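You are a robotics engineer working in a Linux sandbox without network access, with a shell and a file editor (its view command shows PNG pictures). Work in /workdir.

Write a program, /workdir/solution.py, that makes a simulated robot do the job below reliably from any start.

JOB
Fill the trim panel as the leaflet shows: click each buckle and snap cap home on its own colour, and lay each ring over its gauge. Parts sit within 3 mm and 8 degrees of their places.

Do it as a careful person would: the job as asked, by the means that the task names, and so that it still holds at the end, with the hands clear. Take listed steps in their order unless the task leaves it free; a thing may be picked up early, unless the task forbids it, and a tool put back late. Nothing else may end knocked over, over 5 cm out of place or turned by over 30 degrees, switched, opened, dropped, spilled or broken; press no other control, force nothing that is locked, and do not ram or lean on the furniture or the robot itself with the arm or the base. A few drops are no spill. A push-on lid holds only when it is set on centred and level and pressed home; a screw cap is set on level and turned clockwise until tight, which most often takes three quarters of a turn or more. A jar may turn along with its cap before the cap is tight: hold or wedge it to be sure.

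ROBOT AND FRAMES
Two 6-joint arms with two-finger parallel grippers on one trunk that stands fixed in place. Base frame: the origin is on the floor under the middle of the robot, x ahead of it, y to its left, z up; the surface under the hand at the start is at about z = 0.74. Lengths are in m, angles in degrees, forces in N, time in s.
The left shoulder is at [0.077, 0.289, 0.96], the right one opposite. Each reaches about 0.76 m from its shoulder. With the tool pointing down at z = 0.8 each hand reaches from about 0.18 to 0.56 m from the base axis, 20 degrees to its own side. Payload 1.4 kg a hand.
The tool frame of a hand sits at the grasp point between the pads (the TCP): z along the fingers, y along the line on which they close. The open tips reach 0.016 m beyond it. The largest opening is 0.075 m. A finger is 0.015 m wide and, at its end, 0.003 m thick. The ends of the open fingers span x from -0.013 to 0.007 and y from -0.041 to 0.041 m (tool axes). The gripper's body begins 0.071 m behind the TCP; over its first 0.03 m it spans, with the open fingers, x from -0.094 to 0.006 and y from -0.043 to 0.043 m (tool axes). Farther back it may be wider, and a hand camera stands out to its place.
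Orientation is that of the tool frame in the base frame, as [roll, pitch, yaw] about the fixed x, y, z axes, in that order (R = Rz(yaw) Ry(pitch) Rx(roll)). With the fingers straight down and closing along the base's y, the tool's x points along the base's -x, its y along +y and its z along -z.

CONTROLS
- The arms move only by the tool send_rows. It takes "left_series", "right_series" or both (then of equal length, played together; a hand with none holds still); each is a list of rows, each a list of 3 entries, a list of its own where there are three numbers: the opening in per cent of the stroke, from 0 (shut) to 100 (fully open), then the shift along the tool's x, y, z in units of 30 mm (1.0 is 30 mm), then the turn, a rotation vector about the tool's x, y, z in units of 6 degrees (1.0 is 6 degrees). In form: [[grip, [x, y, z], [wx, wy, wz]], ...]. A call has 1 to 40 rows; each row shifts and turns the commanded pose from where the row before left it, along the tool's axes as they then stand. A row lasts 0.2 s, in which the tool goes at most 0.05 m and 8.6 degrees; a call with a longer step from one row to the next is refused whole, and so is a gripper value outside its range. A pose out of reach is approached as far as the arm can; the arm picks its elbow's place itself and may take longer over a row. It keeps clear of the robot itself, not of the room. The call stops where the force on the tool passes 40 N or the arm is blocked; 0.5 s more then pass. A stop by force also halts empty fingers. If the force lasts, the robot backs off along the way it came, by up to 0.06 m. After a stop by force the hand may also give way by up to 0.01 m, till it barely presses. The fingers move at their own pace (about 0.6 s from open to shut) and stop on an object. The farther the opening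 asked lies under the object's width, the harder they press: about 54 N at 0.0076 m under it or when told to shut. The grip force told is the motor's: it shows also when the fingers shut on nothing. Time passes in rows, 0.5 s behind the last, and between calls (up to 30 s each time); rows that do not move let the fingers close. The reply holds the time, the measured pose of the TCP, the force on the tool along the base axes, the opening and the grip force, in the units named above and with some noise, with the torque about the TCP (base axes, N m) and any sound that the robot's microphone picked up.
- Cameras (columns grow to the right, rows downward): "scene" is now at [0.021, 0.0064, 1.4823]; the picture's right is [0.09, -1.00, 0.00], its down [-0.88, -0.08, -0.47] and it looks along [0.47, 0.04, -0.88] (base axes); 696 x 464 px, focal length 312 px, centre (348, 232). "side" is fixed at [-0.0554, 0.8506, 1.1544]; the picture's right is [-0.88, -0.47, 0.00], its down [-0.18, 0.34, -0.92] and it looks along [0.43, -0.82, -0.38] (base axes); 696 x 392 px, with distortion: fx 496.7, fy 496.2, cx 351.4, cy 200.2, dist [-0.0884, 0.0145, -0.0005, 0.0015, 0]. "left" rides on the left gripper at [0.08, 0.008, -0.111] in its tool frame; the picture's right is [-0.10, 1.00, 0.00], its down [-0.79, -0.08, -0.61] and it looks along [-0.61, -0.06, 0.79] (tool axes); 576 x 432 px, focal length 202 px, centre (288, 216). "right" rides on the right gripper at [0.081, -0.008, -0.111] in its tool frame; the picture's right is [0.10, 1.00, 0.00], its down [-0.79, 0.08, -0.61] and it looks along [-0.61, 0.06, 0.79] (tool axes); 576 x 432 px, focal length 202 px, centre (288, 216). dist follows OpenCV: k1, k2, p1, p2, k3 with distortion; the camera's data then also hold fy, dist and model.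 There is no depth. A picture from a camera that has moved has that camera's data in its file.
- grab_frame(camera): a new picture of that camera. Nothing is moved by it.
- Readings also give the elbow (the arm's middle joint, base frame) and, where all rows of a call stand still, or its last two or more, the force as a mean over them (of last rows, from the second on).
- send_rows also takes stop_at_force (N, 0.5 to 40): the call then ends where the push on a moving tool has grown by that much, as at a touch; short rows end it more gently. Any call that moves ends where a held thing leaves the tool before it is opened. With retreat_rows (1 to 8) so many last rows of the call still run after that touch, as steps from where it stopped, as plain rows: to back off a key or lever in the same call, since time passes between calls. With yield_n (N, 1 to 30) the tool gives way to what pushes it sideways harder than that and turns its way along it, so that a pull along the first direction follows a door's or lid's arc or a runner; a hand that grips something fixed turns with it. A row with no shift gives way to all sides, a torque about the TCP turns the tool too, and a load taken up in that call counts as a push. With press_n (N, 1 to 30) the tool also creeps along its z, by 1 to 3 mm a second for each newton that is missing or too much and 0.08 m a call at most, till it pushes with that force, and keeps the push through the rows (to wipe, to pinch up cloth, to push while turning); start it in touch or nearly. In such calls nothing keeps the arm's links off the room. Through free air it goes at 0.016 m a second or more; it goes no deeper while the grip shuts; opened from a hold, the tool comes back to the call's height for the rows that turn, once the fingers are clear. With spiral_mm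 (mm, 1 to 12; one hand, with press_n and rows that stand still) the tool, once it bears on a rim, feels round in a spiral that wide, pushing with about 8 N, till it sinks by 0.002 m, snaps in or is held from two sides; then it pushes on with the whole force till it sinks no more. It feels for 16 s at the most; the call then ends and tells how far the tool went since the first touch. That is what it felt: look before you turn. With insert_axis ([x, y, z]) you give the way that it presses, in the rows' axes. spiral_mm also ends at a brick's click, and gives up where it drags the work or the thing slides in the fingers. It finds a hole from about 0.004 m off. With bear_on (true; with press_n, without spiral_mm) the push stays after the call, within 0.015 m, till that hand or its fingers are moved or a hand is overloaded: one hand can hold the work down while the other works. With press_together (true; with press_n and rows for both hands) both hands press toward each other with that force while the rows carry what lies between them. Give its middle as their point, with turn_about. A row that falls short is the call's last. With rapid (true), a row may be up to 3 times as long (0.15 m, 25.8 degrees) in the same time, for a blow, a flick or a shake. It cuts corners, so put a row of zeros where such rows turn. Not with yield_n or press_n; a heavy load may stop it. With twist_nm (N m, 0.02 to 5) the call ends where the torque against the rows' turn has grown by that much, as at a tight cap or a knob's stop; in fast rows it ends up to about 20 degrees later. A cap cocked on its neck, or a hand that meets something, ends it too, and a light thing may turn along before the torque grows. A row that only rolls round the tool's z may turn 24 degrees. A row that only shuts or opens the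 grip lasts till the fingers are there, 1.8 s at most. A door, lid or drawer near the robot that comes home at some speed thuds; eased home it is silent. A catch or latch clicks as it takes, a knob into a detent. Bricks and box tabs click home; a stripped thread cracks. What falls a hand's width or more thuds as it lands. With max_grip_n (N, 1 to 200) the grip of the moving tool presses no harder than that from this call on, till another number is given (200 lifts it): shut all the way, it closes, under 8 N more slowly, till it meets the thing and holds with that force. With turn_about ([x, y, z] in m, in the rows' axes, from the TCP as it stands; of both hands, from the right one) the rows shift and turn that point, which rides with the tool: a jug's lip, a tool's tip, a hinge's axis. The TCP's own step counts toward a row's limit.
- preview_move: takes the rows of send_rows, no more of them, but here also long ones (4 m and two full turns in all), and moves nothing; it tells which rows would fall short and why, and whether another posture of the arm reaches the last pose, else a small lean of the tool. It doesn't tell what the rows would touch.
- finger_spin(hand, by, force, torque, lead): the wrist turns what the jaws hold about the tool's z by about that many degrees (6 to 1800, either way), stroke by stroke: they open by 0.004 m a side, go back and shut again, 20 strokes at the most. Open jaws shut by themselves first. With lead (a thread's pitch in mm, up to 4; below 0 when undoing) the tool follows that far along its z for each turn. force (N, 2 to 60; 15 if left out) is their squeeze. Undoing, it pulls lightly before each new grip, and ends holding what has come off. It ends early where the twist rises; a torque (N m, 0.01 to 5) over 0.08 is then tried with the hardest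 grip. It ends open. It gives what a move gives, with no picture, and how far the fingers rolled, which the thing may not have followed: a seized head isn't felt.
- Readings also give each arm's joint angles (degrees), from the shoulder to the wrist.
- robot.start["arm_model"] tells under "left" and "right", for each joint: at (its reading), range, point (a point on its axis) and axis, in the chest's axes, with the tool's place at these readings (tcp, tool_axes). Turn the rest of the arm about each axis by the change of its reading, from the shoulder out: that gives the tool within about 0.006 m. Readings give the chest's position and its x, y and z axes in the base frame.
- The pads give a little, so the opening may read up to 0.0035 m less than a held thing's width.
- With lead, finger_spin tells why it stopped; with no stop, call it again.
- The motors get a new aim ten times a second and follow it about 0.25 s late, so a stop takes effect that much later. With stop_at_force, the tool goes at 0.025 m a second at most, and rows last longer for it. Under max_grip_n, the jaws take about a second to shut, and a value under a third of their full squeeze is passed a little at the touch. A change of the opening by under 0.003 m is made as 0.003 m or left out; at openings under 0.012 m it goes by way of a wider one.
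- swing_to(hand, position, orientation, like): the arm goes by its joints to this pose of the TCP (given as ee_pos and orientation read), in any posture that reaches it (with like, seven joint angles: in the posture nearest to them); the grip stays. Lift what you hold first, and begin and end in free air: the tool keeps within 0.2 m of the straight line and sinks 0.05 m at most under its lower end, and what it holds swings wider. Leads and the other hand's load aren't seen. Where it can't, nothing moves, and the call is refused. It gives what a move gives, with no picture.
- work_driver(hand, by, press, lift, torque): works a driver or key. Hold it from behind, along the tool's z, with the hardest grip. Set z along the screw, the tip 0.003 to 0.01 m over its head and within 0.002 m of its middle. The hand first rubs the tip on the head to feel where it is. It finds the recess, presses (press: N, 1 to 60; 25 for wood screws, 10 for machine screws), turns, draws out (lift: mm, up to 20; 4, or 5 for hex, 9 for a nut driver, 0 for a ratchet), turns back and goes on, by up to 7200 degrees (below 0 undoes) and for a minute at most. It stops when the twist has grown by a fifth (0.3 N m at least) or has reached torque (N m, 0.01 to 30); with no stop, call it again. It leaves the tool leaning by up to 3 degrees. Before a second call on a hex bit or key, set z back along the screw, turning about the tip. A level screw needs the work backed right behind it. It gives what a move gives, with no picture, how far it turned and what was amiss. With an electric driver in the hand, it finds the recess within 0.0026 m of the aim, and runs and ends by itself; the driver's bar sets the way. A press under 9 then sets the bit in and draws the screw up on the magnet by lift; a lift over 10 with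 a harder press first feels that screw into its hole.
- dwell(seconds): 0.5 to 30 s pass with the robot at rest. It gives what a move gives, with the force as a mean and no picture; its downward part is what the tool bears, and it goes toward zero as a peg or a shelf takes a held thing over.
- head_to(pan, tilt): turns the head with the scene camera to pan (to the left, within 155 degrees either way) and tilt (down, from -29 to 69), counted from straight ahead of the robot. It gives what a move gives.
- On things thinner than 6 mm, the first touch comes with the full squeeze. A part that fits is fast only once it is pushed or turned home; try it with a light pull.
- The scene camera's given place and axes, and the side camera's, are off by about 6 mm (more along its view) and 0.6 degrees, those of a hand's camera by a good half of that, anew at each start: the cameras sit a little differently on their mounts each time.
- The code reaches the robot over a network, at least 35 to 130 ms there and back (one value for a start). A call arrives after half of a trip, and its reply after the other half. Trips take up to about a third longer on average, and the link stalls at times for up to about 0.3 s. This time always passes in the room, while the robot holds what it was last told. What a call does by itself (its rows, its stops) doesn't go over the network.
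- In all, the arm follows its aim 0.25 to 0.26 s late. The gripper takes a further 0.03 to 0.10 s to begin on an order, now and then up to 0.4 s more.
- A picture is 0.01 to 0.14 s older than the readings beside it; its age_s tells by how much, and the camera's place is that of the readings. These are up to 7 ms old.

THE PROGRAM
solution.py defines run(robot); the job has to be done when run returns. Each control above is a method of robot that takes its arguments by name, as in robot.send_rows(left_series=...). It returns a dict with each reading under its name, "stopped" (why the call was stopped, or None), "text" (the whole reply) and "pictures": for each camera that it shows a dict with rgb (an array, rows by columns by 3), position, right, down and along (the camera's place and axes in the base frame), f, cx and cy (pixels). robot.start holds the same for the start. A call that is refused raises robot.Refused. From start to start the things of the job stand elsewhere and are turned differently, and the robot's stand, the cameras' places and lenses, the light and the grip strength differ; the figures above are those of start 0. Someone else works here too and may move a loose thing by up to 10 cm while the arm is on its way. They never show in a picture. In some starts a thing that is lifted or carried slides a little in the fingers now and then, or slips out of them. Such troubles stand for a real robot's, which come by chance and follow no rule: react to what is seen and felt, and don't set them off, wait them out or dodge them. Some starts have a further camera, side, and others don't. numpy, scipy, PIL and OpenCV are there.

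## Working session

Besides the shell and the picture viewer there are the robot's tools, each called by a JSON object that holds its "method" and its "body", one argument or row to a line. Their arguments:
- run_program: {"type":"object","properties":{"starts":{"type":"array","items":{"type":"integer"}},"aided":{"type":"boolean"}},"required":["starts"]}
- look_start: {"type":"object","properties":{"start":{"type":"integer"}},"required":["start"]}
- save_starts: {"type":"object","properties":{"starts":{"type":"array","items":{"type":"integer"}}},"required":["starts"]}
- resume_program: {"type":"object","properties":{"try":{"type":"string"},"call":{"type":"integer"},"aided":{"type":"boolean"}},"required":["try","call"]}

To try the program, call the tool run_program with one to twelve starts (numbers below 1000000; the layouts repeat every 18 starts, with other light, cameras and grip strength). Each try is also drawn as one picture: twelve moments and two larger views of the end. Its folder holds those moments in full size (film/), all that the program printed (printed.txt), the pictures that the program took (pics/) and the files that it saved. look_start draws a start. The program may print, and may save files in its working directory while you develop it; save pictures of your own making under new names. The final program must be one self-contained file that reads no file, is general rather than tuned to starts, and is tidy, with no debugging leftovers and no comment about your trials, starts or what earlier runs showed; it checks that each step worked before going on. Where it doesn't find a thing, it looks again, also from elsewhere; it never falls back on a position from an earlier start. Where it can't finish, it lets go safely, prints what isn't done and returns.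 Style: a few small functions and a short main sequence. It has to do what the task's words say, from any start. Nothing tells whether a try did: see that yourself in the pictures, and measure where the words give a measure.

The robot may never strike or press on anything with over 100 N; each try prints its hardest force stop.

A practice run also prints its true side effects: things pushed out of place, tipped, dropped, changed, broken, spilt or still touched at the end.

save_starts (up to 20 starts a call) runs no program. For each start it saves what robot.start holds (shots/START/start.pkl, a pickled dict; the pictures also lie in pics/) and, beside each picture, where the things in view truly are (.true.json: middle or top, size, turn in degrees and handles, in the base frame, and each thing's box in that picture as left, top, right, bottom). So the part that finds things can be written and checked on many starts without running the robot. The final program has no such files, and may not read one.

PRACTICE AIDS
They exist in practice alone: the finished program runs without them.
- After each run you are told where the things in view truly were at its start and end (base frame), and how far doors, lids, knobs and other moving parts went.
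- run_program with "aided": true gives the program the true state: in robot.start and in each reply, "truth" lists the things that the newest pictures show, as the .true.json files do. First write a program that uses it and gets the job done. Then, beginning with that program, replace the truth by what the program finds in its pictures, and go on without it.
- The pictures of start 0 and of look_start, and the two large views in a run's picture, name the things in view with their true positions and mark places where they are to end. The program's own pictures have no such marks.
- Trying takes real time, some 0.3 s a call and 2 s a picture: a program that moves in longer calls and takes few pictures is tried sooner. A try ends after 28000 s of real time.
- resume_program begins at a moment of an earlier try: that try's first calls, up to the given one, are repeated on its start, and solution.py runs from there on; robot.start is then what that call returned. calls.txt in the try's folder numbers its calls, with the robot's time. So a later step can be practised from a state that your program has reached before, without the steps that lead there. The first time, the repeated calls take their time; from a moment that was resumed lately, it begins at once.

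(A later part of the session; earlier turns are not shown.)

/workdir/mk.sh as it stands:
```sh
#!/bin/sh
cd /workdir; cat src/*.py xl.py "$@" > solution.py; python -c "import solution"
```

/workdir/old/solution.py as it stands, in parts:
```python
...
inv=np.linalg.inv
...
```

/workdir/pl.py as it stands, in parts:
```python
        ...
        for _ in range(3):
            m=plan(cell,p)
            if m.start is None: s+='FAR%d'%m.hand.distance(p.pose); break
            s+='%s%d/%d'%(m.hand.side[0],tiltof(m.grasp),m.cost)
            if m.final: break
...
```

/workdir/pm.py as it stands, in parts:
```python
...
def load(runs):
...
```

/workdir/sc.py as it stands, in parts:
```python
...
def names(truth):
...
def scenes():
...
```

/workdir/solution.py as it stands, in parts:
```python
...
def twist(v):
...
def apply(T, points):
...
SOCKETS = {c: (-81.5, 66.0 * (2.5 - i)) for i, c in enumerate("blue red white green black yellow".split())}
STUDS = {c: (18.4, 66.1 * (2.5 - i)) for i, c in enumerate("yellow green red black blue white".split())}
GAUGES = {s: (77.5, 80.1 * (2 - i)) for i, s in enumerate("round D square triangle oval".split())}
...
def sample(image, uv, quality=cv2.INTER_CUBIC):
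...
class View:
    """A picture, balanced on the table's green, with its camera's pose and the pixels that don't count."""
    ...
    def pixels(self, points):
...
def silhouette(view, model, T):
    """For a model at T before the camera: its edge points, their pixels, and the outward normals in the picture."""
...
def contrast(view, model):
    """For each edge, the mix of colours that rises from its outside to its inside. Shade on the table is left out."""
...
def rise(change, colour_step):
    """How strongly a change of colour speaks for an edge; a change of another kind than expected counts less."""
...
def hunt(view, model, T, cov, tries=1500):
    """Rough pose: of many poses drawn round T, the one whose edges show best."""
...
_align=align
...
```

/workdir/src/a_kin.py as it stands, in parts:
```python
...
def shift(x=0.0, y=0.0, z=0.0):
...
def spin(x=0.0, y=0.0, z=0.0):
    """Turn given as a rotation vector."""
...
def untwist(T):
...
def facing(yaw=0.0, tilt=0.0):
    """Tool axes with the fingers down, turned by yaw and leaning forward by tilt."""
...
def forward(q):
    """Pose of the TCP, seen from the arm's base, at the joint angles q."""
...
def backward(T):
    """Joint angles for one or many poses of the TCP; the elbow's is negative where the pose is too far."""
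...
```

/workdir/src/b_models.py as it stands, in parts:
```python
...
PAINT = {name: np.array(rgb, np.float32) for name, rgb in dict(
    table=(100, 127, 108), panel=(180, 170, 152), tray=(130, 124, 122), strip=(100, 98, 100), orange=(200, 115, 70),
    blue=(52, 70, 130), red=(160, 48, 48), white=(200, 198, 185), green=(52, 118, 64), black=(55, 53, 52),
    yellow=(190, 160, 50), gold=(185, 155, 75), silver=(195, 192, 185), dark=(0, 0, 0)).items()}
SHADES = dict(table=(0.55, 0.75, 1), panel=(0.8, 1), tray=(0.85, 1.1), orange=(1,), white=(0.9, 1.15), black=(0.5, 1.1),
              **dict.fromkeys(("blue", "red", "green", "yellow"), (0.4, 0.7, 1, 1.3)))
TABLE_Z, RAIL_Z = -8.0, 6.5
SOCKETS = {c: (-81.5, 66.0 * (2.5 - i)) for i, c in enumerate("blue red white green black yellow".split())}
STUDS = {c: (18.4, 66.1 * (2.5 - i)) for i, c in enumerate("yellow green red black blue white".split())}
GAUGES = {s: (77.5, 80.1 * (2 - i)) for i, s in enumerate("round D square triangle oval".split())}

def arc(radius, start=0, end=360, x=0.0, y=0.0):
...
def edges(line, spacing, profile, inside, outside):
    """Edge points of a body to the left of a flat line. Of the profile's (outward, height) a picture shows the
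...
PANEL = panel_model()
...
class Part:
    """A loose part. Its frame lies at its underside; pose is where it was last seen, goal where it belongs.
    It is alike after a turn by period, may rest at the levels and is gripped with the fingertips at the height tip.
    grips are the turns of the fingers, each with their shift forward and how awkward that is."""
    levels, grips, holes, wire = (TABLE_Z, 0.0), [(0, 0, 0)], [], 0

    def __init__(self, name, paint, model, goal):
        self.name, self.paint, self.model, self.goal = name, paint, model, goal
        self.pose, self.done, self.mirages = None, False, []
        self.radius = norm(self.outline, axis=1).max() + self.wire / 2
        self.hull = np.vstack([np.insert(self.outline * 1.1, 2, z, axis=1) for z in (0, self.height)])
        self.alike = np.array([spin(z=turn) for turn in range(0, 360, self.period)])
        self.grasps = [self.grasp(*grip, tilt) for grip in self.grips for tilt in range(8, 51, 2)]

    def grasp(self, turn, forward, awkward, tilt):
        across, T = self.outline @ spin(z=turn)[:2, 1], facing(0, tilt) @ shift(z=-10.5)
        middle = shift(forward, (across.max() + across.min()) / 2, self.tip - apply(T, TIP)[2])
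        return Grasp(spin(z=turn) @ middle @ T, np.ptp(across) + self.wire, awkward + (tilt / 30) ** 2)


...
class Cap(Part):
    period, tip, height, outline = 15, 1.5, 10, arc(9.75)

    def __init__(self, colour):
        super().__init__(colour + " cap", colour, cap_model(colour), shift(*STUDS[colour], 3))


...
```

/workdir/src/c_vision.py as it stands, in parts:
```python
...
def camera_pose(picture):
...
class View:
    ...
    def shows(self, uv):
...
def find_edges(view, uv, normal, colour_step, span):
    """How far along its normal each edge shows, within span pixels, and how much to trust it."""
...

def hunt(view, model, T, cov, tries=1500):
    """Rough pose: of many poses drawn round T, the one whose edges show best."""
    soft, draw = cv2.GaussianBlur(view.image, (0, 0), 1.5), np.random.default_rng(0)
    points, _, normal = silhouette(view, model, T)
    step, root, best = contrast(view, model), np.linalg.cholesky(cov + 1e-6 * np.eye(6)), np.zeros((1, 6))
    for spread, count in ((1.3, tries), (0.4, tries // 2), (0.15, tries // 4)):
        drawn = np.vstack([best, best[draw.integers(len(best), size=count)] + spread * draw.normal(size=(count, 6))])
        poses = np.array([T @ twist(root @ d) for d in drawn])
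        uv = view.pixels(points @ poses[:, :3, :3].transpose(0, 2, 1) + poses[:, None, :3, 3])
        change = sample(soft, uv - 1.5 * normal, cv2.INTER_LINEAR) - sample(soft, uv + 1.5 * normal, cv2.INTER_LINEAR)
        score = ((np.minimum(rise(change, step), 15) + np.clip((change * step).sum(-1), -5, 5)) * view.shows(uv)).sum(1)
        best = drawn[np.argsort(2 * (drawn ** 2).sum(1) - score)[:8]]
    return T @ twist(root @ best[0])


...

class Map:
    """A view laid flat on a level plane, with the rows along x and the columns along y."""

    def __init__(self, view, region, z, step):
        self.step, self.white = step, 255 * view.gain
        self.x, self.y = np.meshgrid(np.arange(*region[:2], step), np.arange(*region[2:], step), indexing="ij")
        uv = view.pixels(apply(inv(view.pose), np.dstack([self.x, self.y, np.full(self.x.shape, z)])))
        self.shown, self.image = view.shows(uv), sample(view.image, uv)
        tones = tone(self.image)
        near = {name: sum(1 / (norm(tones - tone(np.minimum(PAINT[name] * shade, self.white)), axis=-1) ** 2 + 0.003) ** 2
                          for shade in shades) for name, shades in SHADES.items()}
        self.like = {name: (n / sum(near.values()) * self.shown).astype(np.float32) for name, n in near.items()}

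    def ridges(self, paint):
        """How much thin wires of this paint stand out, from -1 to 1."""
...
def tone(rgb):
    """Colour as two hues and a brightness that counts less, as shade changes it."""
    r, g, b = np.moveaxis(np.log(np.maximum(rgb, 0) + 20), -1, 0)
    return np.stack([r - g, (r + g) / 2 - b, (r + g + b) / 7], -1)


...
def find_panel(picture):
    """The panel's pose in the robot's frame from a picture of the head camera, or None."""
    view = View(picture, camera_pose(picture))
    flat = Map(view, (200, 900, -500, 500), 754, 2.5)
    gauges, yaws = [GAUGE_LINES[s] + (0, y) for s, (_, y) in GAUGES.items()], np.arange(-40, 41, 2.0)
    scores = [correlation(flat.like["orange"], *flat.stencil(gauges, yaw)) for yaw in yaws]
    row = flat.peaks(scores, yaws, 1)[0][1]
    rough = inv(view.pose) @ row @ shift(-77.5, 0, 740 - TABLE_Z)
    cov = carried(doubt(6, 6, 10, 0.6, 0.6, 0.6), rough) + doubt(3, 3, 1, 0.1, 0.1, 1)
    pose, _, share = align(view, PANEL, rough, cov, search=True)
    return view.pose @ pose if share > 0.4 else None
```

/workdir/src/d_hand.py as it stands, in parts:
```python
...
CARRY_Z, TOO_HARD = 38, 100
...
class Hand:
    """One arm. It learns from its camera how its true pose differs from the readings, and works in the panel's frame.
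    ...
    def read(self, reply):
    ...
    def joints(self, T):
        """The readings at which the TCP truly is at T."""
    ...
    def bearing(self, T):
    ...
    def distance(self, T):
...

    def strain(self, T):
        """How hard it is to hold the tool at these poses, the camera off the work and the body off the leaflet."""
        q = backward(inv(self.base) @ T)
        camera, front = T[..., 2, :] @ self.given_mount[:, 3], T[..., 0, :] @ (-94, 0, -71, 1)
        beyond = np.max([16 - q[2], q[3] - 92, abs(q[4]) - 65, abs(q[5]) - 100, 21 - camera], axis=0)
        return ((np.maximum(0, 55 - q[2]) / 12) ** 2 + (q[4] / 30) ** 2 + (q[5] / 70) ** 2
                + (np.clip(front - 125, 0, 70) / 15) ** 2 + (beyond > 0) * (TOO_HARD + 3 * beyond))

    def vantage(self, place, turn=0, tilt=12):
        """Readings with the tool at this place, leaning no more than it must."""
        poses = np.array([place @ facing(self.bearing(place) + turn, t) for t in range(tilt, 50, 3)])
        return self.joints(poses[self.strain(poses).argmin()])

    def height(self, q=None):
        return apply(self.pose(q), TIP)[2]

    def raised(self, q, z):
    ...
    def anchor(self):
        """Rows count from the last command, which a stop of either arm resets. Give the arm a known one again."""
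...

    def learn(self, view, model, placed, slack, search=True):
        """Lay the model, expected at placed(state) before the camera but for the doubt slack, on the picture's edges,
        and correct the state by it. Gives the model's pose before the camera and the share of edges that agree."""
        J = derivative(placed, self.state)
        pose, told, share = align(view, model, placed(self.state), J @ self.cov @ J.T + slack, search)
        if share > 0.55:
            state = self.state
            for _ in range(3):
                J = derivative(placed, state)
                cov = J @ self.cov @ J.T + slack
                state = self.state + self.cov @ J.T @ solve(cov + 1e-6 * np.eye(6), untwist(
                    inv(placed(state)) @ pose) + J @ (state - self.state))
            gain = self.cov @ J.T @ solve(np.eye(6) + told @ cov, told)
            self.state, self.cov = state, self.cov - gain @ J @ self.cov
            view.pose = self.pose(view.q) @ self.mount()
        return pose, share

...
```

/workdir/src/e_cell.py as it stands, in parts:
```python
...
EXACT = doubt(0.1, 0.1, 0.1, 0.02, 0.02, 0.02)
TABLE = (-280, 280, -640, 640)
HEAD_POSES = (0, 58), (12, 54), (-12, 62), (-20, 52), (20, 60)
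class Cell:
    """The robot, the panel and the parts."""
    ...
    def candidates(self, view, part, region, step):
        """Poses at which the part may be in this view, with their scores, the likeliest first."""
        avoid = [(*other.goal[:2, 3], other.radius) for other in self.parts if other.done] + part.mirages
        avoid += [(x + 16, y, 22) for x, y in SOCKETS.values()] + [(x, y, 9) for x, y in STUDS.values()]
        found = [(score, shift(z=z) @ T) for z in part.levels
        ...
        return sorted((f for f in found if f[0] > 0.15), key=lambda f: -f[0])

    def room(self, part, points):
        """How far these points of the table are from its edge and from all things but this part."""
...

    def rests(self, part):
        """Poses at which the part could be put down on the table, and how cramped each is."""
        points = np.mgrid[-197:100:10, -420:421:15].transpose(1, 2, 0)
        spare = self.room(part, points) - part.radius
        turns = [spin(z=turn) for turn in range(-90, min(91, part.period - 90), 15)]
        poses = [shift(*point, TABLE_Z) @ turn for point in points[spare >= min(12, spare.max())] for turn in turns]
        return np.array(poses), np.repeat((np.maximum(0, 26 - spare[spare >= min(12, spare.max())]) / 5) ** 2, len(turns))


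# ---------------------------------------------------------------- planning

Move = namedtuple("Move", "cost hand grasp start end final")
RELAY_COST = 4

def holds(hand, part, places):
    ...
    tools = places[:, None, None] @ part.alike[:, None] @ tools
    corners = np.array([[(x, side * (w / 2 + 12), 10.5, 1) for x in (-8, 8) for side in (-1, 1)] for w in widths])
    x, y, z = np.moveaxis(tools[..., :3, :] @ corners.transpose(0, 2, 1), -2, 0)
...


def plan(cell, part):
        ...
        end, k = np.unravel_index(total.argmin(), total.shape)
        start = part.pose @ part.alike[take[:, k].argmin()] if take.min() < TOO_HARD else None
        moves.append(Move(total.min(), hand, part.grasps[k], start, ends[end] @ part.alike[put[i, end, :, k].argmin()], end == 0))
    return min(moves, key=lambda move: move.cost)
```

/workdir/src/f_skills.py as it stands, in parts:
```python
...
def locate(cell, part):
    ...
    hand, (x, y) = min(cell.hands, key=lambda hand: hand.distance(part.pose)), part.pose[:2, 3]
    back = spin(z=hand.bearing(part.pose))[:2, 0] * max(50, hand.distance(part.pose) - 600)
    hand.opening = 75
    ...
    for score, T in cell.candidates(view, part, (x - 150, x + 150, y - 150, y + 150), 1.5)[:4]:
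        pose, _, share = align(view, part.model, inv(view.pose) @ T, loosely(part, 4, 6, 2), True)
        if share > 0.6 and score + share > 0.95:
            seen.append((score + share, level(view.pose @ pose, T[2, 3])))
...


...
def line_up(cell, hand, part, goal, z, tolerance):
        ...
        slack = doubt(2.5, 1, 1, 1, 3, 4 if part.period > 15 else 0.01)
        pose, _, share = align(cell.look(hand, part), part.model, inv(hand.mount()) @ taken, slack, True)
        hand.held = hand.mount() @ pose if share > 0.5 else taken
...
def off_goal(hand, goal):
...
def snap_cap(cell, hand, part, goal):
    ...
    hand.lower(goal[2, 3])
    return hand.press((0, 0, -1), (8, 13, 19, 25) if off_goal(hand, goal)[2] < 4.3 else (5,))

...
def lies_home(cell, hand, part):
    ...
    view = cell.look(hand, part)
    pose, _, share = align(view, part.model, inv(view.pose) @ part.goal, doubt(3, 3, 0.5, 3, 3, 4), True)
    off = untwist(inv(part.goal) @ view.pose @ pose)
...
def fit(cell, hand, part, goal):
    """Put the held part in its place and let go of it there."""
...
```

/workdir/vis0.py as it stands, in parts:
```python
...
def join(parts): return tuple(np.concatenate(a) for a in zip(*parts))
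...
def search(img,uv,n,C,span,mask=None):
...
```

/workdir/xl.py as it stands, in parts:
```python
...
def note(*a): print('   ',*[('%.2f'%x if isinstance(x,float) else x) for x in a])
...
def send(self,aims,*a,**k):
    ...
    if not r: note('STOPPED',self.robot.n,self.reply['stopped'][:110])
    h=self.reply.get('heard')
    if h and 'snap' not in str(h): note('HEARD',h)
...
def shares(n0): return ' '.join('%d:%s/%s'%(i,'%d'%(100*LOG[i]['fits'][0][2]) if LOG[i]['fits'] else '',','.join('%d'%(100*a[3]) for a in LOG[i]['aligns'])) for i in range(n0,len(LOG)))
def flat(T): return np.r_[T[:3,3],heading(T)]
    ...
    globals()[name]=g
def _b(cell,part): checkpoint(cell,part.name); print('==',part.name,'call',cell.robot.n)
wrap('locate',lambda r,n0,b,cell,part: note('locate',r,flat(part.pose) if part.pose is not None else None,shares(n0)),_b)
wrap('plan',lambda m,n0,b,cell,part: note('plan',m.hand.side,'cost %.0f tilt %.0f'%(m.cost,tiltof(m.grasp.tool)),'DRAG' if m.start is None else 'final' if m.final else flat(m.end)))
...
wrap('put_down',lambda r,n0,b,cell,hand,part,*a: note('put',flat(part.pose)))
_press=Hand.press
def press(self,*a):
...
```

```bash
cd /workdir; cat > x10.py <<'E'
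import re
def run(robot):
    h=Hand(robot,'left'); h.anchor(); A=h.base@forward(h.aim); first=True
    for y in (400,300,150,0):
      for z in (750,790,820):
        out=[]
        for tilt,turn in ((0,0),(8,0),(20,0),(33,0),(45,0),(8,-50),(30,-50),(8,-90)):
            P=[shift(x,y,z)@facing(turn,tilt) for x in np.arange(400,209,-5.)]
            rows=[[100,(untwist(inv(a)@b)[:3]/30).tolist(),(untwist(inv(a)@b)[3:]/6).tolist()] for a,b in zip([A]+P,P)]
            t=robot.preview_move(left_series=rows)['text']
            if first: print(t[:600]); first=False
            m=re.search(r"row (\d+): the arm would meet",t)
            if m: T=P[int(m.group(1))-1]; out.append('%d:%s'%(T[0,3],(T@h.given_mount)[:3,3].round().astype(int)[::2]))
            else: out.append('ok' if 'short' not in t else t[-60:])
        print(y,z,*out)
E
./mk.sh x10.py
```

```text
(no output)
```

{"method": "run_program", "body": {
  "starts": [0],
  "aided": true
}}

```text
start 0: the program ran to its end; ended at 6 s after 97 calls; force stops 0; side effects: none; picture: runs/026_start0/film.png
truly, at the start (base frame, m): round ring middle [0.421, -0.311, 0.757], turned -83.0 degrees; d-shaped ring middle [0.328, -0.234, 0.757], turned -83.0 degrees; square ring middle [0.492, -0.214, 0.757], turned -83.0 degrees; triangle ring middle [0.343, -0.321, 0.757], turned -83.0 degrees; oval ring middle [0.41, -0.224, 0.757], turned -83.0 degrees; buckle tongue middle [0.41, 0.45, 0.746], turned -113.0 degrees; buckle tongue middle [0.313, 0.313, 0.746], turned -83.0 degrees; buckle tongue middle [0.557, 0.334, 0.746], turned -100.0 degrees; buckle tongue middle [0.479, 0.321, 0.746], turned -66.0 degrees; buckle tongue middle [0.317, 0.404, 0.746], turned -71.0 degrees; buckle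 tongue middle [0.39, 0.312, 0.746], turned -82.0 degrees; snap cap middle [0.276, 0.076, 0.745], turned -66.0 degrees; snap cap middle [0.281, -0.132, 0.745], turned 90.0 degrees; snap cap middle [0.425, -0.396, 0.745], turned 27.0 degrees; snap cap middle [0.283, 0.128, 0.745], turned 146.0 degrees; snap cap middle [0.314, 0.016, 0.745], turned 164.0 degrees
truly, at the end (base frame, m): round ring middle [0.421, -0.311, 0.757], turned -83.0 degrees; d-shaped ring middle [0.328, -0.234, 0.757], turned -83.0 degrees; square ring middle [0.492, -0.214, 0.757], turned -83.0 degrees; triangle ring middle [0.343, -0.321, 0.757], turned -83.0 degrees; oval ring middle [0.41, -0.224, 0.757], turned -83.0 degrees; buckle tongue middle [0.41, 0.45, 0.746], turned -113.0 degrees; buckle tongue middle [0.313, 0.313, 0.746], turned -83.0 degrees; buckle tongue middle [0.557, 0.334, 0.746], turned -100.0 degrees; buckle tongue middle [0.479, 0.321, 0.746], turned -66.0 degrees; buckle tongue middle [0.317, 0.404, 0.746], turned -71.0 degrees; buckle tongue middle [0.39, 0.312, 0.746], turned -82.0 degrees; snap cap middle [0.276, 0.076, 0.745], turned -66.0 degrees; snap cap middle [0.281, -0.132, 0.745], turned 90.0 degrees; snap cap middle [0.425, -0.396, 0.745], turned 27.0 degrees; snap cap middle [0.283, 0.128, 0.745], turned 146.0 degrees; snap cap middle [0.314, 0.016, 0.745], turned 164.0 degrees
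left hand would fall short: row 31, 32, 33, 34, 35, 36, 37, 38, 39 (row 31: the arm would meet the robot's body; short by 0.004 m and 0.0 degrees; no clear posture reaches the last pose from here; it does with the tool turned by [-11.0, 11.0, 0.0] degrees about the base axes)
400 750 250:[170 861] 280:[185 849] 295:[182 827] 310:[182 800] 295:[160 772] 215:[160 849] 230:[155 806] 220:[227 849]
400 790 ok ok 275:[162 867] 310:[182 840] 315:[180 812] 215:[160 889] 230:[155 846] 220:[227 889]
400 820 ok ok ok 270:[142 870] 315:[180 842] 210:[155 919] 220:[145 876] 215:[222 919]
300 750 250:[170 861] 280:[185 849] 295:[182 827] 310:[182 800] 0 degrees; no clear posture reaches the last pose from here) 235:[180 849] 255:[180 806] 220:[227 849]
300 790 ok 215:[120 889] 275:[162 867] 310:[182 840] 315:[180 812] 215:[160 889] 255:[180 846] 220:[227 889]
300 820 220:[140 931] 235:[140 919] 235:[122 897] 280:[152 870] 315:[180 842] 210:[155 919] 220:[145 876] 215:[222 919]
150 750 250:[170 861] 280:[185 849] 295:[182 827] 310:[182 800] 295:[160 772] 235:[180 849] 255:[180 806] 220:[227 849]
150 790 ok ok 275:[162 867] 310:[182 840] 315:[180 812] 215:[160 889] 255:[180 846] 220:[227 889]
150 820 ok ok ok 255:[127 870] 315:[180 842] 210:[155 919] 220:[145 876] 215:[222 919]
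0 750 250:[170 861] 280:[185 849] 325:[212 827] 360:[232 800] 380:[245 772] 305:[250 849] 255:[180 806] 400:[407 849]
0 790 300:[220 901] 350:[255 889] 385:[272 867] 400:[272 840] 400:[265 812] 400:[345 889] 255:[180 846] 400:[407 889]
0 820 335:[255 931] 360:[265 919] 395:[282 897] 400:[272 870] 400:[265 842] 380:[325 919] 220:[145 876] 400:[407 919]
```

```bash
cd /workdir; ./mk.sh; cat > d1.py <<'E'
from solution import *
import solution as S
_,L,M=pickle.load(open('runs/025_start0/log.pkl','rb')); parts=[*map(Tongue, SOCKETS), *map(Cap, STUDS), *map(Ring, GAUGES)]
for i,p,k in ((77,11,0),(75,10,-1),(66,9,-1)):
    l=L[i]; v=View(l['pic'],l['pose']); T,cov,P,sh=l['aligns'][k]; m=parts[p].model
    H=hunt(v,m,T,cov); print(i,'hunt',untwist(inv(T)@H),'fit',untwist(inv(T)@P),sh,'gain',v.gain)
    soft=cv2.GaussianBlur(v.image,(0,0),1.5); step=contrast(v,m); points,_,normal=silhouette(v,m,T)
    out=[]
    for dx in range(-10,11,2):
        Q=T@twist([0,0,0,0,0,0]); d=(inv(T)[:3,:3]@np.array([0,1,0.]))*dx; Q=T@shift(*d)
        uv=v.pixels(apply(Q,points))[None]; ch=sample(soft,uv-1.5*normal)-sample(soft,uv+1.5*normal)
        sc=(np.minimum(rise(ch,step),15)+np.clip((ch*step).sum(-1),-5,5)).sum()
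        r=S._align(v,m,Q,cov); out.append('%d:%d/%d'%(dx,sc,100*r[2]))
    print(*out)
E
python d1.py
```

```text
77 hunt [ 0.  -2.  -0.7 -0.1  0.1  0. ] fit [ 0.8 -3.   1.3  0.   0.  -0. ] 0.4642857142857143 gain [1.2 1.2 1.3]
-10:177/17 -8:227/96 -6:346/92 -4:481/92 -2:511/96 0:541/96 2:416/46 4:308/46 6:279/46 8:209/46 10:121/46
75 hunt [-11.1  -0.6  -0.9  -0.1  -3.5  -0. ] fit [-10.4   0.3  -1.3   0.   -1.5  -0. ] 0.4090909090909091 gain [0.8 0.8 0.9]
-10:441/39 -8:384/39 -6:250/28 -4:235/78 -2:316/75 0:391/78 2:307/78 4:366/53 6:304/53 8:327/42 10:370/42
66 hunt [ 7.9 -0.1  2.3  0.5 -2.7 -0. ] fit [ 6.6 -0.4  1.2  0.1  1.9  0. ] 0.4166666666666667 gain [1.3 1.1 1.4]
-10:71/42 -8:80/14 -6:124/25 -4:165/85 -2:201/85 0:293/85 2:267/85 4:258/35 6:417/42 8:423/42 10:451/50
```

```bash
cd /workdir; python - <<'E'
p='src/c_vision.py'; s=open(p).read()
a=s.index('def hunt'); b=s.index('class Map')
s=s[:a]+'''def hunt(view, model, T, cov):
    """Rough poses: of many drawn round T, a few different ones whose edges show best."""
    soft, draw = cv2.GaussianBlur(view.image, (0, 0), 1.5), np.random.default_rng(0)
    points, _, normal = silhouette(view, model, T)
    step, root, best = contrast(view, model), np.linalg.cholesky(cov + 1e-6 * np.eye(6)), np.zeros((1, 6))
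    for spread, count in ((1.3, 1500), (0.35, 800), (0.12, 400)):
        drawn = np.vstack([best, best[draw.integers(len(best), size=count)] + spread * draw.normal(size=(count, 6))])
        moves = (drawn @ root.T)[:, None]
        uv = view.pixels(apply(T, points + moves[..., :3] + np.cross(np.radians(moves[..., 3:]), points)))
        change = sample(soft, uv - 1.5 * normal, cv2.INTER_LINEAR) - sample(soft, uv + 1.5 * normal, cv2.INTER_LINEAR)
        score = ((np.minimum(rise(change, step), 15) + np.clip((change * step).sum(-1), -5, 5)) * view.shows(uv)).sum(1)
        score, chosen = score - 2 * (drawn ** 2).sum(1), []
        for _ in range(4):
            chosen.append(score.argmax())
            score[abs(uv - uv[chosen[-1]]).mean((1, 2)) < 2] = -1e6
        best = drawn[chosen]
    return [T @ twist(root @ d) for d in best]


def refine(view, model, pose, T, prior):
    """Draw the pose onto the nearest edges, holding it near T with the weight prior."""
    for span in (4, 4, 3, 2.5, 2, 2):
        points, uv, normal = silhouette(view, model, pose)
        offset, trust, visible = find_edges(view, uv, normal, contrast(view, model), span)
        seen = apply(pose, points)
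        depth = np.maximum(seen[:, 2:], 5)
        slope = view.f / depth * np.c_[normal, -(normal * seen[:, :2] / depth).sum(1)] @ pose[:3, :3]
        J, astray, move = np.c_[slope, np.radians(np.cross(points, slope))], untwist(inv(T) @ pose), np.zeros(6)
        for _ in range(4):
            weight = trust / (1 + ((offset - J @ move) / (span / 4)) ** 2) / 0.6 ** 2
            told = J.T @ (J * weight[:, None])
            move = solve(told + prior, J.T @ (weight * offset) - prior @ astray)
        pose = pose @ twist(move)
    agree = (abs(offset - J @ move) < 0.8) & (trust > 0.1)
    share = agree.sum() / max(visible.sum(), 0.25 * len(uv))
    return share - 0.004 * astray @ prior @ astray, (pose, told, share)


def align(view, model, T, cov):
    """Lay a model, expected at T before the camera, on the picture's edges. cov is the doubt about T in its own axes.
    Gives the pose, what the picture tells about it (as inverse covariance) and the share of edges that agree."""
    prior = inv(cov + 1e-6 * np.eye(6))
    fits = [refine(view, model, T, T, prior)]
    if fits[0][0] < 0.85:
        fits += [refine(view, model, pose, T, prior) for pose in hunt(view, model, T, cov)]
    return max(fits, key=lambda fit: fit[0])[1]


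'''+s[b:]
s=s.replace("align(view, PANEL, rough, cov, search=True)","align(view, PANEL, rough, cov)")
s=s.replace('''        tones = tone(self.image)
        near = {name: sum(1 / (norm(tones - tone(np.minimum(PAINT[name] * shade, self.white)), axis=-1) ** 2 + 0.003) ** 2
                          for shade in shades) for name, shades in SHADES.items()}
        self.like = {name: (n / sum(near.values()) * self.shown).astype(np.float32) for name, n in near.items()}
''','''        tones = tone(self.image)
        near = {name: sum(1 / (((tones - tone(np.minimum(PAINT[name] * shade, white)[None, None])) ** 2).sum(0) + 0.003) ** 2
                          for shade in shades) for name, shades in SHADES.items()}
        total = sum(near.values())
        self.like = {name: (n / total * self.shown).astype(np.float32) for name, n in near.items()}
''').replace("self.step, self.white = step, 255 * view.gain","self.step, white = step, 255 * view.gain").replace("(r + g + b) / 7], -1)","(r + g + b) / 7])")
open(p,'w').write(s)

p='src/d_hand.py'; s=open(p).read()
s=s.replace("def learn(self, view, model, placed, slack, search=True)","def learn(self, view, model, placed, slack)").replace("J @ self.cov @ J.T + slack, search)","J @ self.cov @ J.T + slack)")
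a=s.index('    def strain'); b=s.index('    def height')
s=s[:a]+'''    def strain(self, T):
        """How hard it is to hold the tool at these poses, with the camera above the work and ahead of the chest,
        and the gripper's body clear of the leaflet behind the panel."""
        q, camera, front = backward(inv(self.base) @ T), T @ self.given_mount[:, 3], T[..., 0, :] @ (-94, 0, -71, 1)
        ahead = camera @ inv(self.base)[0]
        beyond = np.max([16 - q[2], q[3] - 92, abs(q[4]) - 65, abs(q[5]) - 100, 21 - camera[..., 2], 143 - ahead], axis=0)
        near = [(55 - q[2]) / 12, abs(q[4]) / 30, abs(q[5]) / 70, np.minimum(front - 125, 70) / 15, (165 - ahead) / 12]
        return (np.maximum(near, 0) ** 2).sum(0) + (beyond > 0) * (TOO_HARD + 3 * beyond)

    def vantage(self, place, turn=0, tilt=12):
        """Readings with the tool at this place, leaning by about tilt if it can."""
        tilts = np.arange(-9, 50, 3)
        poses = np.array([place @ facing(self.bearing(place) + turn, t) for t in tilts])
        return self.joints(poses[np.argmin(self.strain(poses) + ((tilts - tilt) / 15) ** 2)])

'''+s[b:]
open(p,'w').write(s)

p='src/b_models.py'; s=open(p).read()
s=s.replace("for tilt in range(8, 51, 2)","for tilt in range(-8, 51, 2)").replace("awkward + (tilt / 30) ** 2","awkward + ((tilt - 6) / 26) ** 2")
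s=s.replace("period, tip, height, outline = 15, 1.5, 10, arc(9.75)","period, tip, height, grips, outline = 15, 1.5, 10, [(0, 0, 0), (0, -3, 2)], arc(9.75)")
s=s.replace("levels, grips, holes, wire = (TABLE_Z, 0.0), [(0, 0, 0)], [], 0","levels, holes, wire = (TABLE_Z, 0.0), [], 0")
open(p,'w').write(s)

p='src/e_cell.py'; s=open(p).read()
s=s.replace("avoid += [(x + 16, y, 22) for x, y in SOCKETS.values()] + [(x, y, 9) for x, y in STUDS.values()]","avoid += [(x + dx, y, 20) for x, y in SOCKETS.values() for dx in (14, 36)] + [(x, y, 9) for x, y in STUDS.values()]")
a=s.index('    def rests'); b=s.index('\n\n# ---------------------------------------------------------------- planning')
s=s[:a]+'''    def rests(self, part):
        """Poses across the table at which the part could be put down, and how cramped each is."""
        points = np.mgrid[-420:421:20, -197:100:6][::-1].transpose(1, 2, 0)
        spare = self.room(part, points) - part.radius
        cramped = (np.maximum(0, 26 - spare) / 5) ** 2 + 30 * (spare < 10) + abs(points[..., 0] + 160) / 100
        turns = [spin(z=turn) for turn in range(-90, min(91, part.period - 90), 15)]
        poses = [shift(*row[i], TABLE_Z) @ turn for row, i in zip(points, cramped.argmin(1)) for turn in turns]
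        return np.array(poses), np.repeat(cramped.min(1), len(turns))
'''+s[b:]
s=s.replace("for x in (-8, 8) for side","for x in (-10.5, 7) for side")
s=s.replace('''        start = part.pose @ part.alike[take[:, k].argmin()] if take.min() < TOO_HARD else None
''','''        too_far = take.min() > TOO_HARD and hand.distance(part.pose) > 600
        start = None if too_far else part.pose @ part.alike[take[:, k].argmin()]
''')
open(p,'w').write(s)

p='src/f_skills.py'; s=open(p).read()
s=s.replace(", 2), True)",", 2))").replace("slack, True)","slack)").replace("3, 3, 4), True)","3, 3, 4))")
s=s.replace("max(50, hand.distance(part.pose) - 600)","max(min(50, x - hand.base[0, 3] - 240), hand.distance(part.pose) - 600)")
s=s.replace("if share > 0.6 and score + share > 0.95","if share > 0.72 and score + share > 1")
s=s.replace("(8, 13, 19, 25) if off_goal(hand, goal)[2] < 4.3","(12, 19, 25, 31) if off_goal(hand, goal)[2] < 3.3")
open(p,'w').write(s)

s=open('xl.py').read()
s=s.replace("_press=Hand.press","FITTING[Ring]=lay_ring\n_press=Hand.press")
s=s.replace("    h=self.reply.get('heard')","    if 'out of reach' in self.reply['text']: note('SHORT',self.robot.n,[l for l in self.reply['text'].split('\\n') if 'out of reach' in l][0][55:150])\n    h=self.reply.get('heard')")
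s=s.replace("def _b(cell,part)","""_cand=Cell.candidates; SCORES=[]
def cand(self,*a): r=_cand(self,*a); SCORES.append('/'.join('%d'%(100*s) for s,_ in r[:3])); return r
Cell.candidates=cand
def _b(cell,part)""").replace("if part.pose is not None else None,shares(n0))","if part.pose is not None else None,shares(n0),*SCORES[-2:])")
open('xl.py','w').write(s)
E
./mk.sh; python prof.py | cut -c1-150 | head -16; sed -i "s/def tiltof.*//; s/tiltof(m.grasp)/tiltof(m.grasp.tool)/; s/m=plan(cell,p)/m=plan0(cell,p)/" pl.py; sed -i '1a plan0=plan.__closure__[2].cell_contents' pl.py; python pl.py 0 2 5 8 14
```

```text
    plan right cost 0 tilt 6 final
0 39s blub:l4/0 redb:l1/0 whib:l32/4 greb:l4/0 blab:l1/0 yelb:l18/1 yelc:l6/0 grec:l11/0 redc:r25/1 blac:l14/0 bluc:r7/1 whic:r6/0 rour:r6/4>(-167,-100)l7/0 D rr:r0/7>(-167,-120)l20/0 squr:r34/4 trir:r22/1 ovar:r24/1
2 35s blub:l4/0 redb:l6/0 whib:l34/5 greb:l7/0 blab:l6/8>(-155,420)l22/4 yelb:l38/9>(-161,-240)r1/1 yelc:l6/0 grec:l10/0 redc:r14/0 blac:r14/0 bluc:r1/0 whic:r4/0 rour:r7/4>(-167,40)l14/0 D rr:r32/3 squr:r24/2 trir:r18/1 ovar:r24/1
5 32s blub:l6/0 redb:l6/0 whib:l20/1 greb:l25/2 blab:l4/6>(-173,0)r4/0 yelb:l4/6>(-173,0)r4/0 yelc:l29/2 grec:l25/1 redc!!607:r48/19>(-161,-340)r29/1 blac:r24/1 bluc:r24/0 whic:r15/0 rour:r24/7>(-167,0)l34/2 D rr:r4/11>(-167,-60)l36/6 squr:r38/6 trir:r32/3 ovar:r27/1
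8 38s blub:l11/0 redb:l18/0 whib:FAR705 greb:l36/4 blab:l4/8>(-173,100)r15/0 yelb:l14/8>(-173,100)r18/0 yelc:l34/2 grec:l36/4 redc:r40/8 blac:r36/3 bluc:r34/2 whic:r29/1 rour:r27/16>(-167,100)l40/10 D rr:r20/27>(-173,100)l45/21 squr:r48/28 trir:r42/12 ovar:r38/7
14 35s blub:l6/0 redb:l4/0 whib:l34/4 greb:l4/0 blab:l10/0 yelb:l25/2 yelc:l6/0 grec:l10/0 redc:l14/0 blac:l20/0 bluc:l48/28>(-161,-160)r18/0 whic:r11/0 rour:r6/4>(-167,-140)l20/0 D rr:r1/6>(-173,-140)l22/0 squr:r6/6>(-167,-140)l29/2 trir:r29/3 ovar:r25/1Traceback (most recent call last):
  File "/workdir/prof.py", line 12, in <module>
    cProfile.run('f()','/tmp/p'); pstats.Stats('/tmp/p').sort_stats('cumtime').print_stats(22)
    ~~~~~~~~~~~~^^^^^^^^^^^^^^^^
    return _pyprofile._Utils(Profile).run(statement, filename, sort)
           ~~~~~~~~~~~~~~~~~~~~~~~~~~~~~~^^^^^^^^^^^^^^^^^^^^^^^^^^^
    prof.run(statement)
    ~~~~~~~~^^^^^^^^^^^
    return self.runctx(cmd, dict, dict)
           ~~~~~~~~~~~^^^^^^^^^^^^^^^^^
    exec(cmd, globals, locals)
    ~~~~^^^^^^^^^^^^^^^^^^^^^^
  File "<string>", line 1, in <module>
  File "/workdir/prof.py", line 9, in f
    for s,T in cell.candidates(v,p,(x-150,x+150,y-150,y+150),1.5): print(s,flat(T),align(v,p.model,inv(v.pose)@T,loosely(p,4,6,2),True)[2])
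                                                                                   ~~~~~^^^^^^^^^^^^^^^^^^^^^^^^^^^^^^^^^^^^^^^^^^^^^^^
  File "/workdir/solution.py", line 1096, in align
    r=_align(view,model,T,cov,*a,**k)
TypeError: align() takes 4 positional arguments but 5 were given
```

```bash
cd /workdir; sed -i 's/,2),True)\[2\]/,2))[2]/' prof.py; python prof.py | cut -c1-130 | head -22; cat > d2.py <<'E'
from sc import *
SC={int(n.split('start')[1])%18:g for n,g in scenes()}
class R: pass
r=R(); r.start=pickle.load(open('shots/5/start.pkl','rb')); cell=Cell(r); pic=SC[5]['pictures']['scene']; P=find_panel(pic); v=View(pic,inv(P)@camera_pose(pic))
p=cell.parts[8]; print([(round(float(s),2),flat(T)) for s,T in cell.candidates(v,p,TABLE,2)])
m=Map(v,(130,190,-245,-185),-2,2); print(m.image[13:19,14].round()); print(m.like['red'][10:22:2,10:20:2],m.like['orange'][10:22:2,10:20:2])
E
python d2.py
```

```text
    plan right cost 0 tilt 6 final
0.83070016 [-171.  -33.   -8.    0.] 0.9642857142857143
0.28367516 [-112.5   67.5    0.     0. ] 0.39285714285714285
0.24378306 [-112.5 -126.     0.     0. ] 0.6428571428571429
Sun Dec 27 17:31:01 2026    /tmp/p

         174930 function calls (174699 primitive calls) in 1.885 seconds

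   Ordered by: cumulative time
   List reduced from 611 to 22 due to restriction <22>

   ncalls  tottime  percall  cumtime  percall filename:lineno(function)
     12/1    0.000    0.000    1.885    1.885 {built-in method builtins.exec}
        1    0.000    0.000    1.885    1.885 <string>:1(<module>)
        1    0.000    0.000    1.885    1.885 /workdir/prof.py:6(f)
        4    0.000    0.000    0.721    0.180 /workdir/solution.py:1095(align)
        4    0.000    0.000    0.721    0.180 /workdir/solution.py:408(align)
        1    0.000    0.000    0.636    0.636 /workdir/solution.py:739(sight)
        1    0.000    0.000    0.635    0.635 /workdir/solution.py:1091(learn)
        1    0.000    0.000    0.634    0.634 /workdir/solution.py:722(learn)
        2    0.000    0.000    0.592    0.296 /workdir/solution.py:1131(cand)
        2    0.003    0.001    0.591    0.296 /workdir/solution.py:805(candidates)
[(0.44, array([-162.,  292.,   -8.,    0.])), (0.32, array([ 156., -216.,   -8.,    0.])), (0.27, array([10., 38.,  0.,  0.]))]
[[184. 107. 105.]
 [198. 117. 115.]
 [210. 124. 122.]
 [209. 124. 122.]
 [210. 127. 126.]
 [208. 132. 129.]]
[[0.  0.  0.7 0.6 0. ]
 [0.  0.3 0.3 0.3 0.4]
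 [0.  0.1 0.1 0.1 0.3]
 [0.  0.1 0.1 0.1 0.1]
 [0.  0.  0.1 0.  0. ]
 [0.  0.  0.  0.  0. ]] [[0.  0.  0.1 0.1 0. ]
 [0.  0.2 0.2 0.2 0.1]
 [0.  0.1 0.2 0.1 0.2]
 [0.  0.1 0.1 0.1 0.1]
 [0.  0.1 0.1 0.  0. ]
 [0.  0.  0.  0.  0. ]]
```

```bash
cd /workdir; python - <<'E'
p='src/b_models.py'; s=open(p).read()
a=s.index('SHADES ='); b=s.index('TABLE_Z, RAIL_Z')
s=s[:a]+'''SHADES = dict(table=(0.55, 0.75, 1), panel=(0.8, 1), tray=(0.85, 1.1), orange=(1,), white=(0.9, 1.15), black=(0.5, 1.1),
              **dict.fromkeys(("blue", "red", "green", "yellow"), (0.4, 0.7, 1, 1.3)))
SHEEN = dict(blue=55, red=65, green=45, yellow=50, black=35)
LOOKS = {name: [PAINT[name] * shade for shade in shades] + [PAINT[name] + SHEEN[name]] * (name in SHEEN) if name in SHEEN
         else [PAINT[name] * shade for shade in shades] for name, shades in SHADES.items()}
'''+s[b:]
s=s.replace('''LOOKS = {name: [PAINT[name] * shade for shade in shades] + [PAINT[name] + SHEEN[name]] * (name in SHEEN) if name in SHEEN
         else [PAINT[name] * shade for shade in shades] for name, shades in SHADES.items()}
''','''LOOKS = [(name, PAINT[name] * shade) for name, shades in SHADES.items() for shade in shades]
LOOKS += [(name, PAINT[name] + sheen) for name, sheen in SHEEN.items()]
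''')
open(p,'w').write(s)
p='src/c_vision.py'; s=open(p).read()
a=s.index('        tones = tone(self.image)'); b=s.index('        total = sum(near')
s=s[:a]+'''        tones, near = tone(self.image), dict.fromkeys(SHADES, 0)
        for name, colour in LOOKS:
            near[name] += 1 / (((tones - tone(np.minimum(colour, white))[:, None, None]) ** 2).sum(0) + 0.003) ** 2
'''+s[b:]
open(p,'w').write(s)
p='src/e_cell.py'; s=open(p).read(); open(p,'w').write(s.replace('RELAY_COST = 4','RELAY_COST = 6'))
E
./mk.sh; cat > d3.py <<'E'
from sc import *
class R: pass
r=R(); r.start=pickle.load(open('shots/5/start.pkl','rb'))
for n,g in scenes():
    cell=Cell(r); pic=g['pictures']['scene']; P=find_panel(pic); v=View(pic,inv(P)@camera_pose(pic)); T=names(g['truth']); out=[]
    for p in cell.parts[:12]:
        if isinstance(p,Cap): t=T[p.paint+' tongue']; p.mirages=[(*(1000*np.array(t['centre'][:2])-P[:2,3]),42)]
        c=cell.candidates(v,p,TABLE,2); t=T.get(p.name.replace('buckle','tongue'))
        e=0 if t is None else norm(1000*np.array(t['centre'][:2])-P[:2,3]-c[0][1][:2,3])
        out.append('%d/%d%s'%(100*c[0][0],100*c[1][0] if len(c)>1 else 0,'!!%d'%e if e>25 else ''))
    print(n[4:],*out)
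E
python d3.py
```

```text
start0 76/57 77/59 69/48 54/48 79/61 72/61 81/34 83/28 81/35 80/71 84/26 81/41
start15 74/59 70/56 59/42 62/48 76/63 65/51 71/44 79/31 84/28 77/51 78/26 72/36
start6 78/64 73/57 63/51 48/39 72/63 70/58 77/36 83/26 83/40 71/58 84/33 83/46
start1 81/65 76/63 62/45 62/43 76/62 72/63 82/39 77/28 82/35 72/57 80/33 81/35
start13 79/62 78/64 67/44 59/48 77/61 71/62 82/40 82/23 80/31 78/61 82/33 83/40
start14 76/61 69/57 71/48 62/55 76/63 72/62 82/37 79/27 84/28 74/60 81/30 82/40
start16 77/59 76/63 65/44 57/38 78/63 70/61 82/41 79/25 84/35 75/61 83/27 82/37
start2 75/61 71/64 64/46 53/49 72/62 72/63 83/40 83/27 82/32 73/59 84/32 83/39
start25 74/64 70/62 73/52 52/45 71/64 69/63 84/44 82/25 82/27 62/62!!458 81/29 83/37
start29 76/64 76/60 72/51 58/49 70/62 72/62 84/40 82/29 82/28 69/57 85/31 82/48
start5 77/65 76/61 65/43 53/44 74/62 73/65 82/43 81/27 75/33 71/57 84/31 83/44
start8 71/65 72/61 66/48 55/46 69/62 71/56 81/43 81/16 82/31 70/52 84/30 82/43
start9 78/65 76/62 71/46 63/53 74/63 68/58 84/33 81/29 83/31 73/58 84/32 80/43
```

```bash
cd /workdir; sed -i 's/^TABLE = (-280, 280, -640, 640)/TABLE = (-228, 280, -640, 640)/' src/e_cell.py; ./mk.sh; python d3.py | cut -d' ' -f1,11 | xargs
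```

```text
start0 80/71 start15 77/70 start6 71/58 start1 75/57 start13 78/62 start14 74/60 start16 75/61 start2 73/59 start25 62/62!!458 start29 69/57 start5 71/57 start8 70/52 start9 73/58
```

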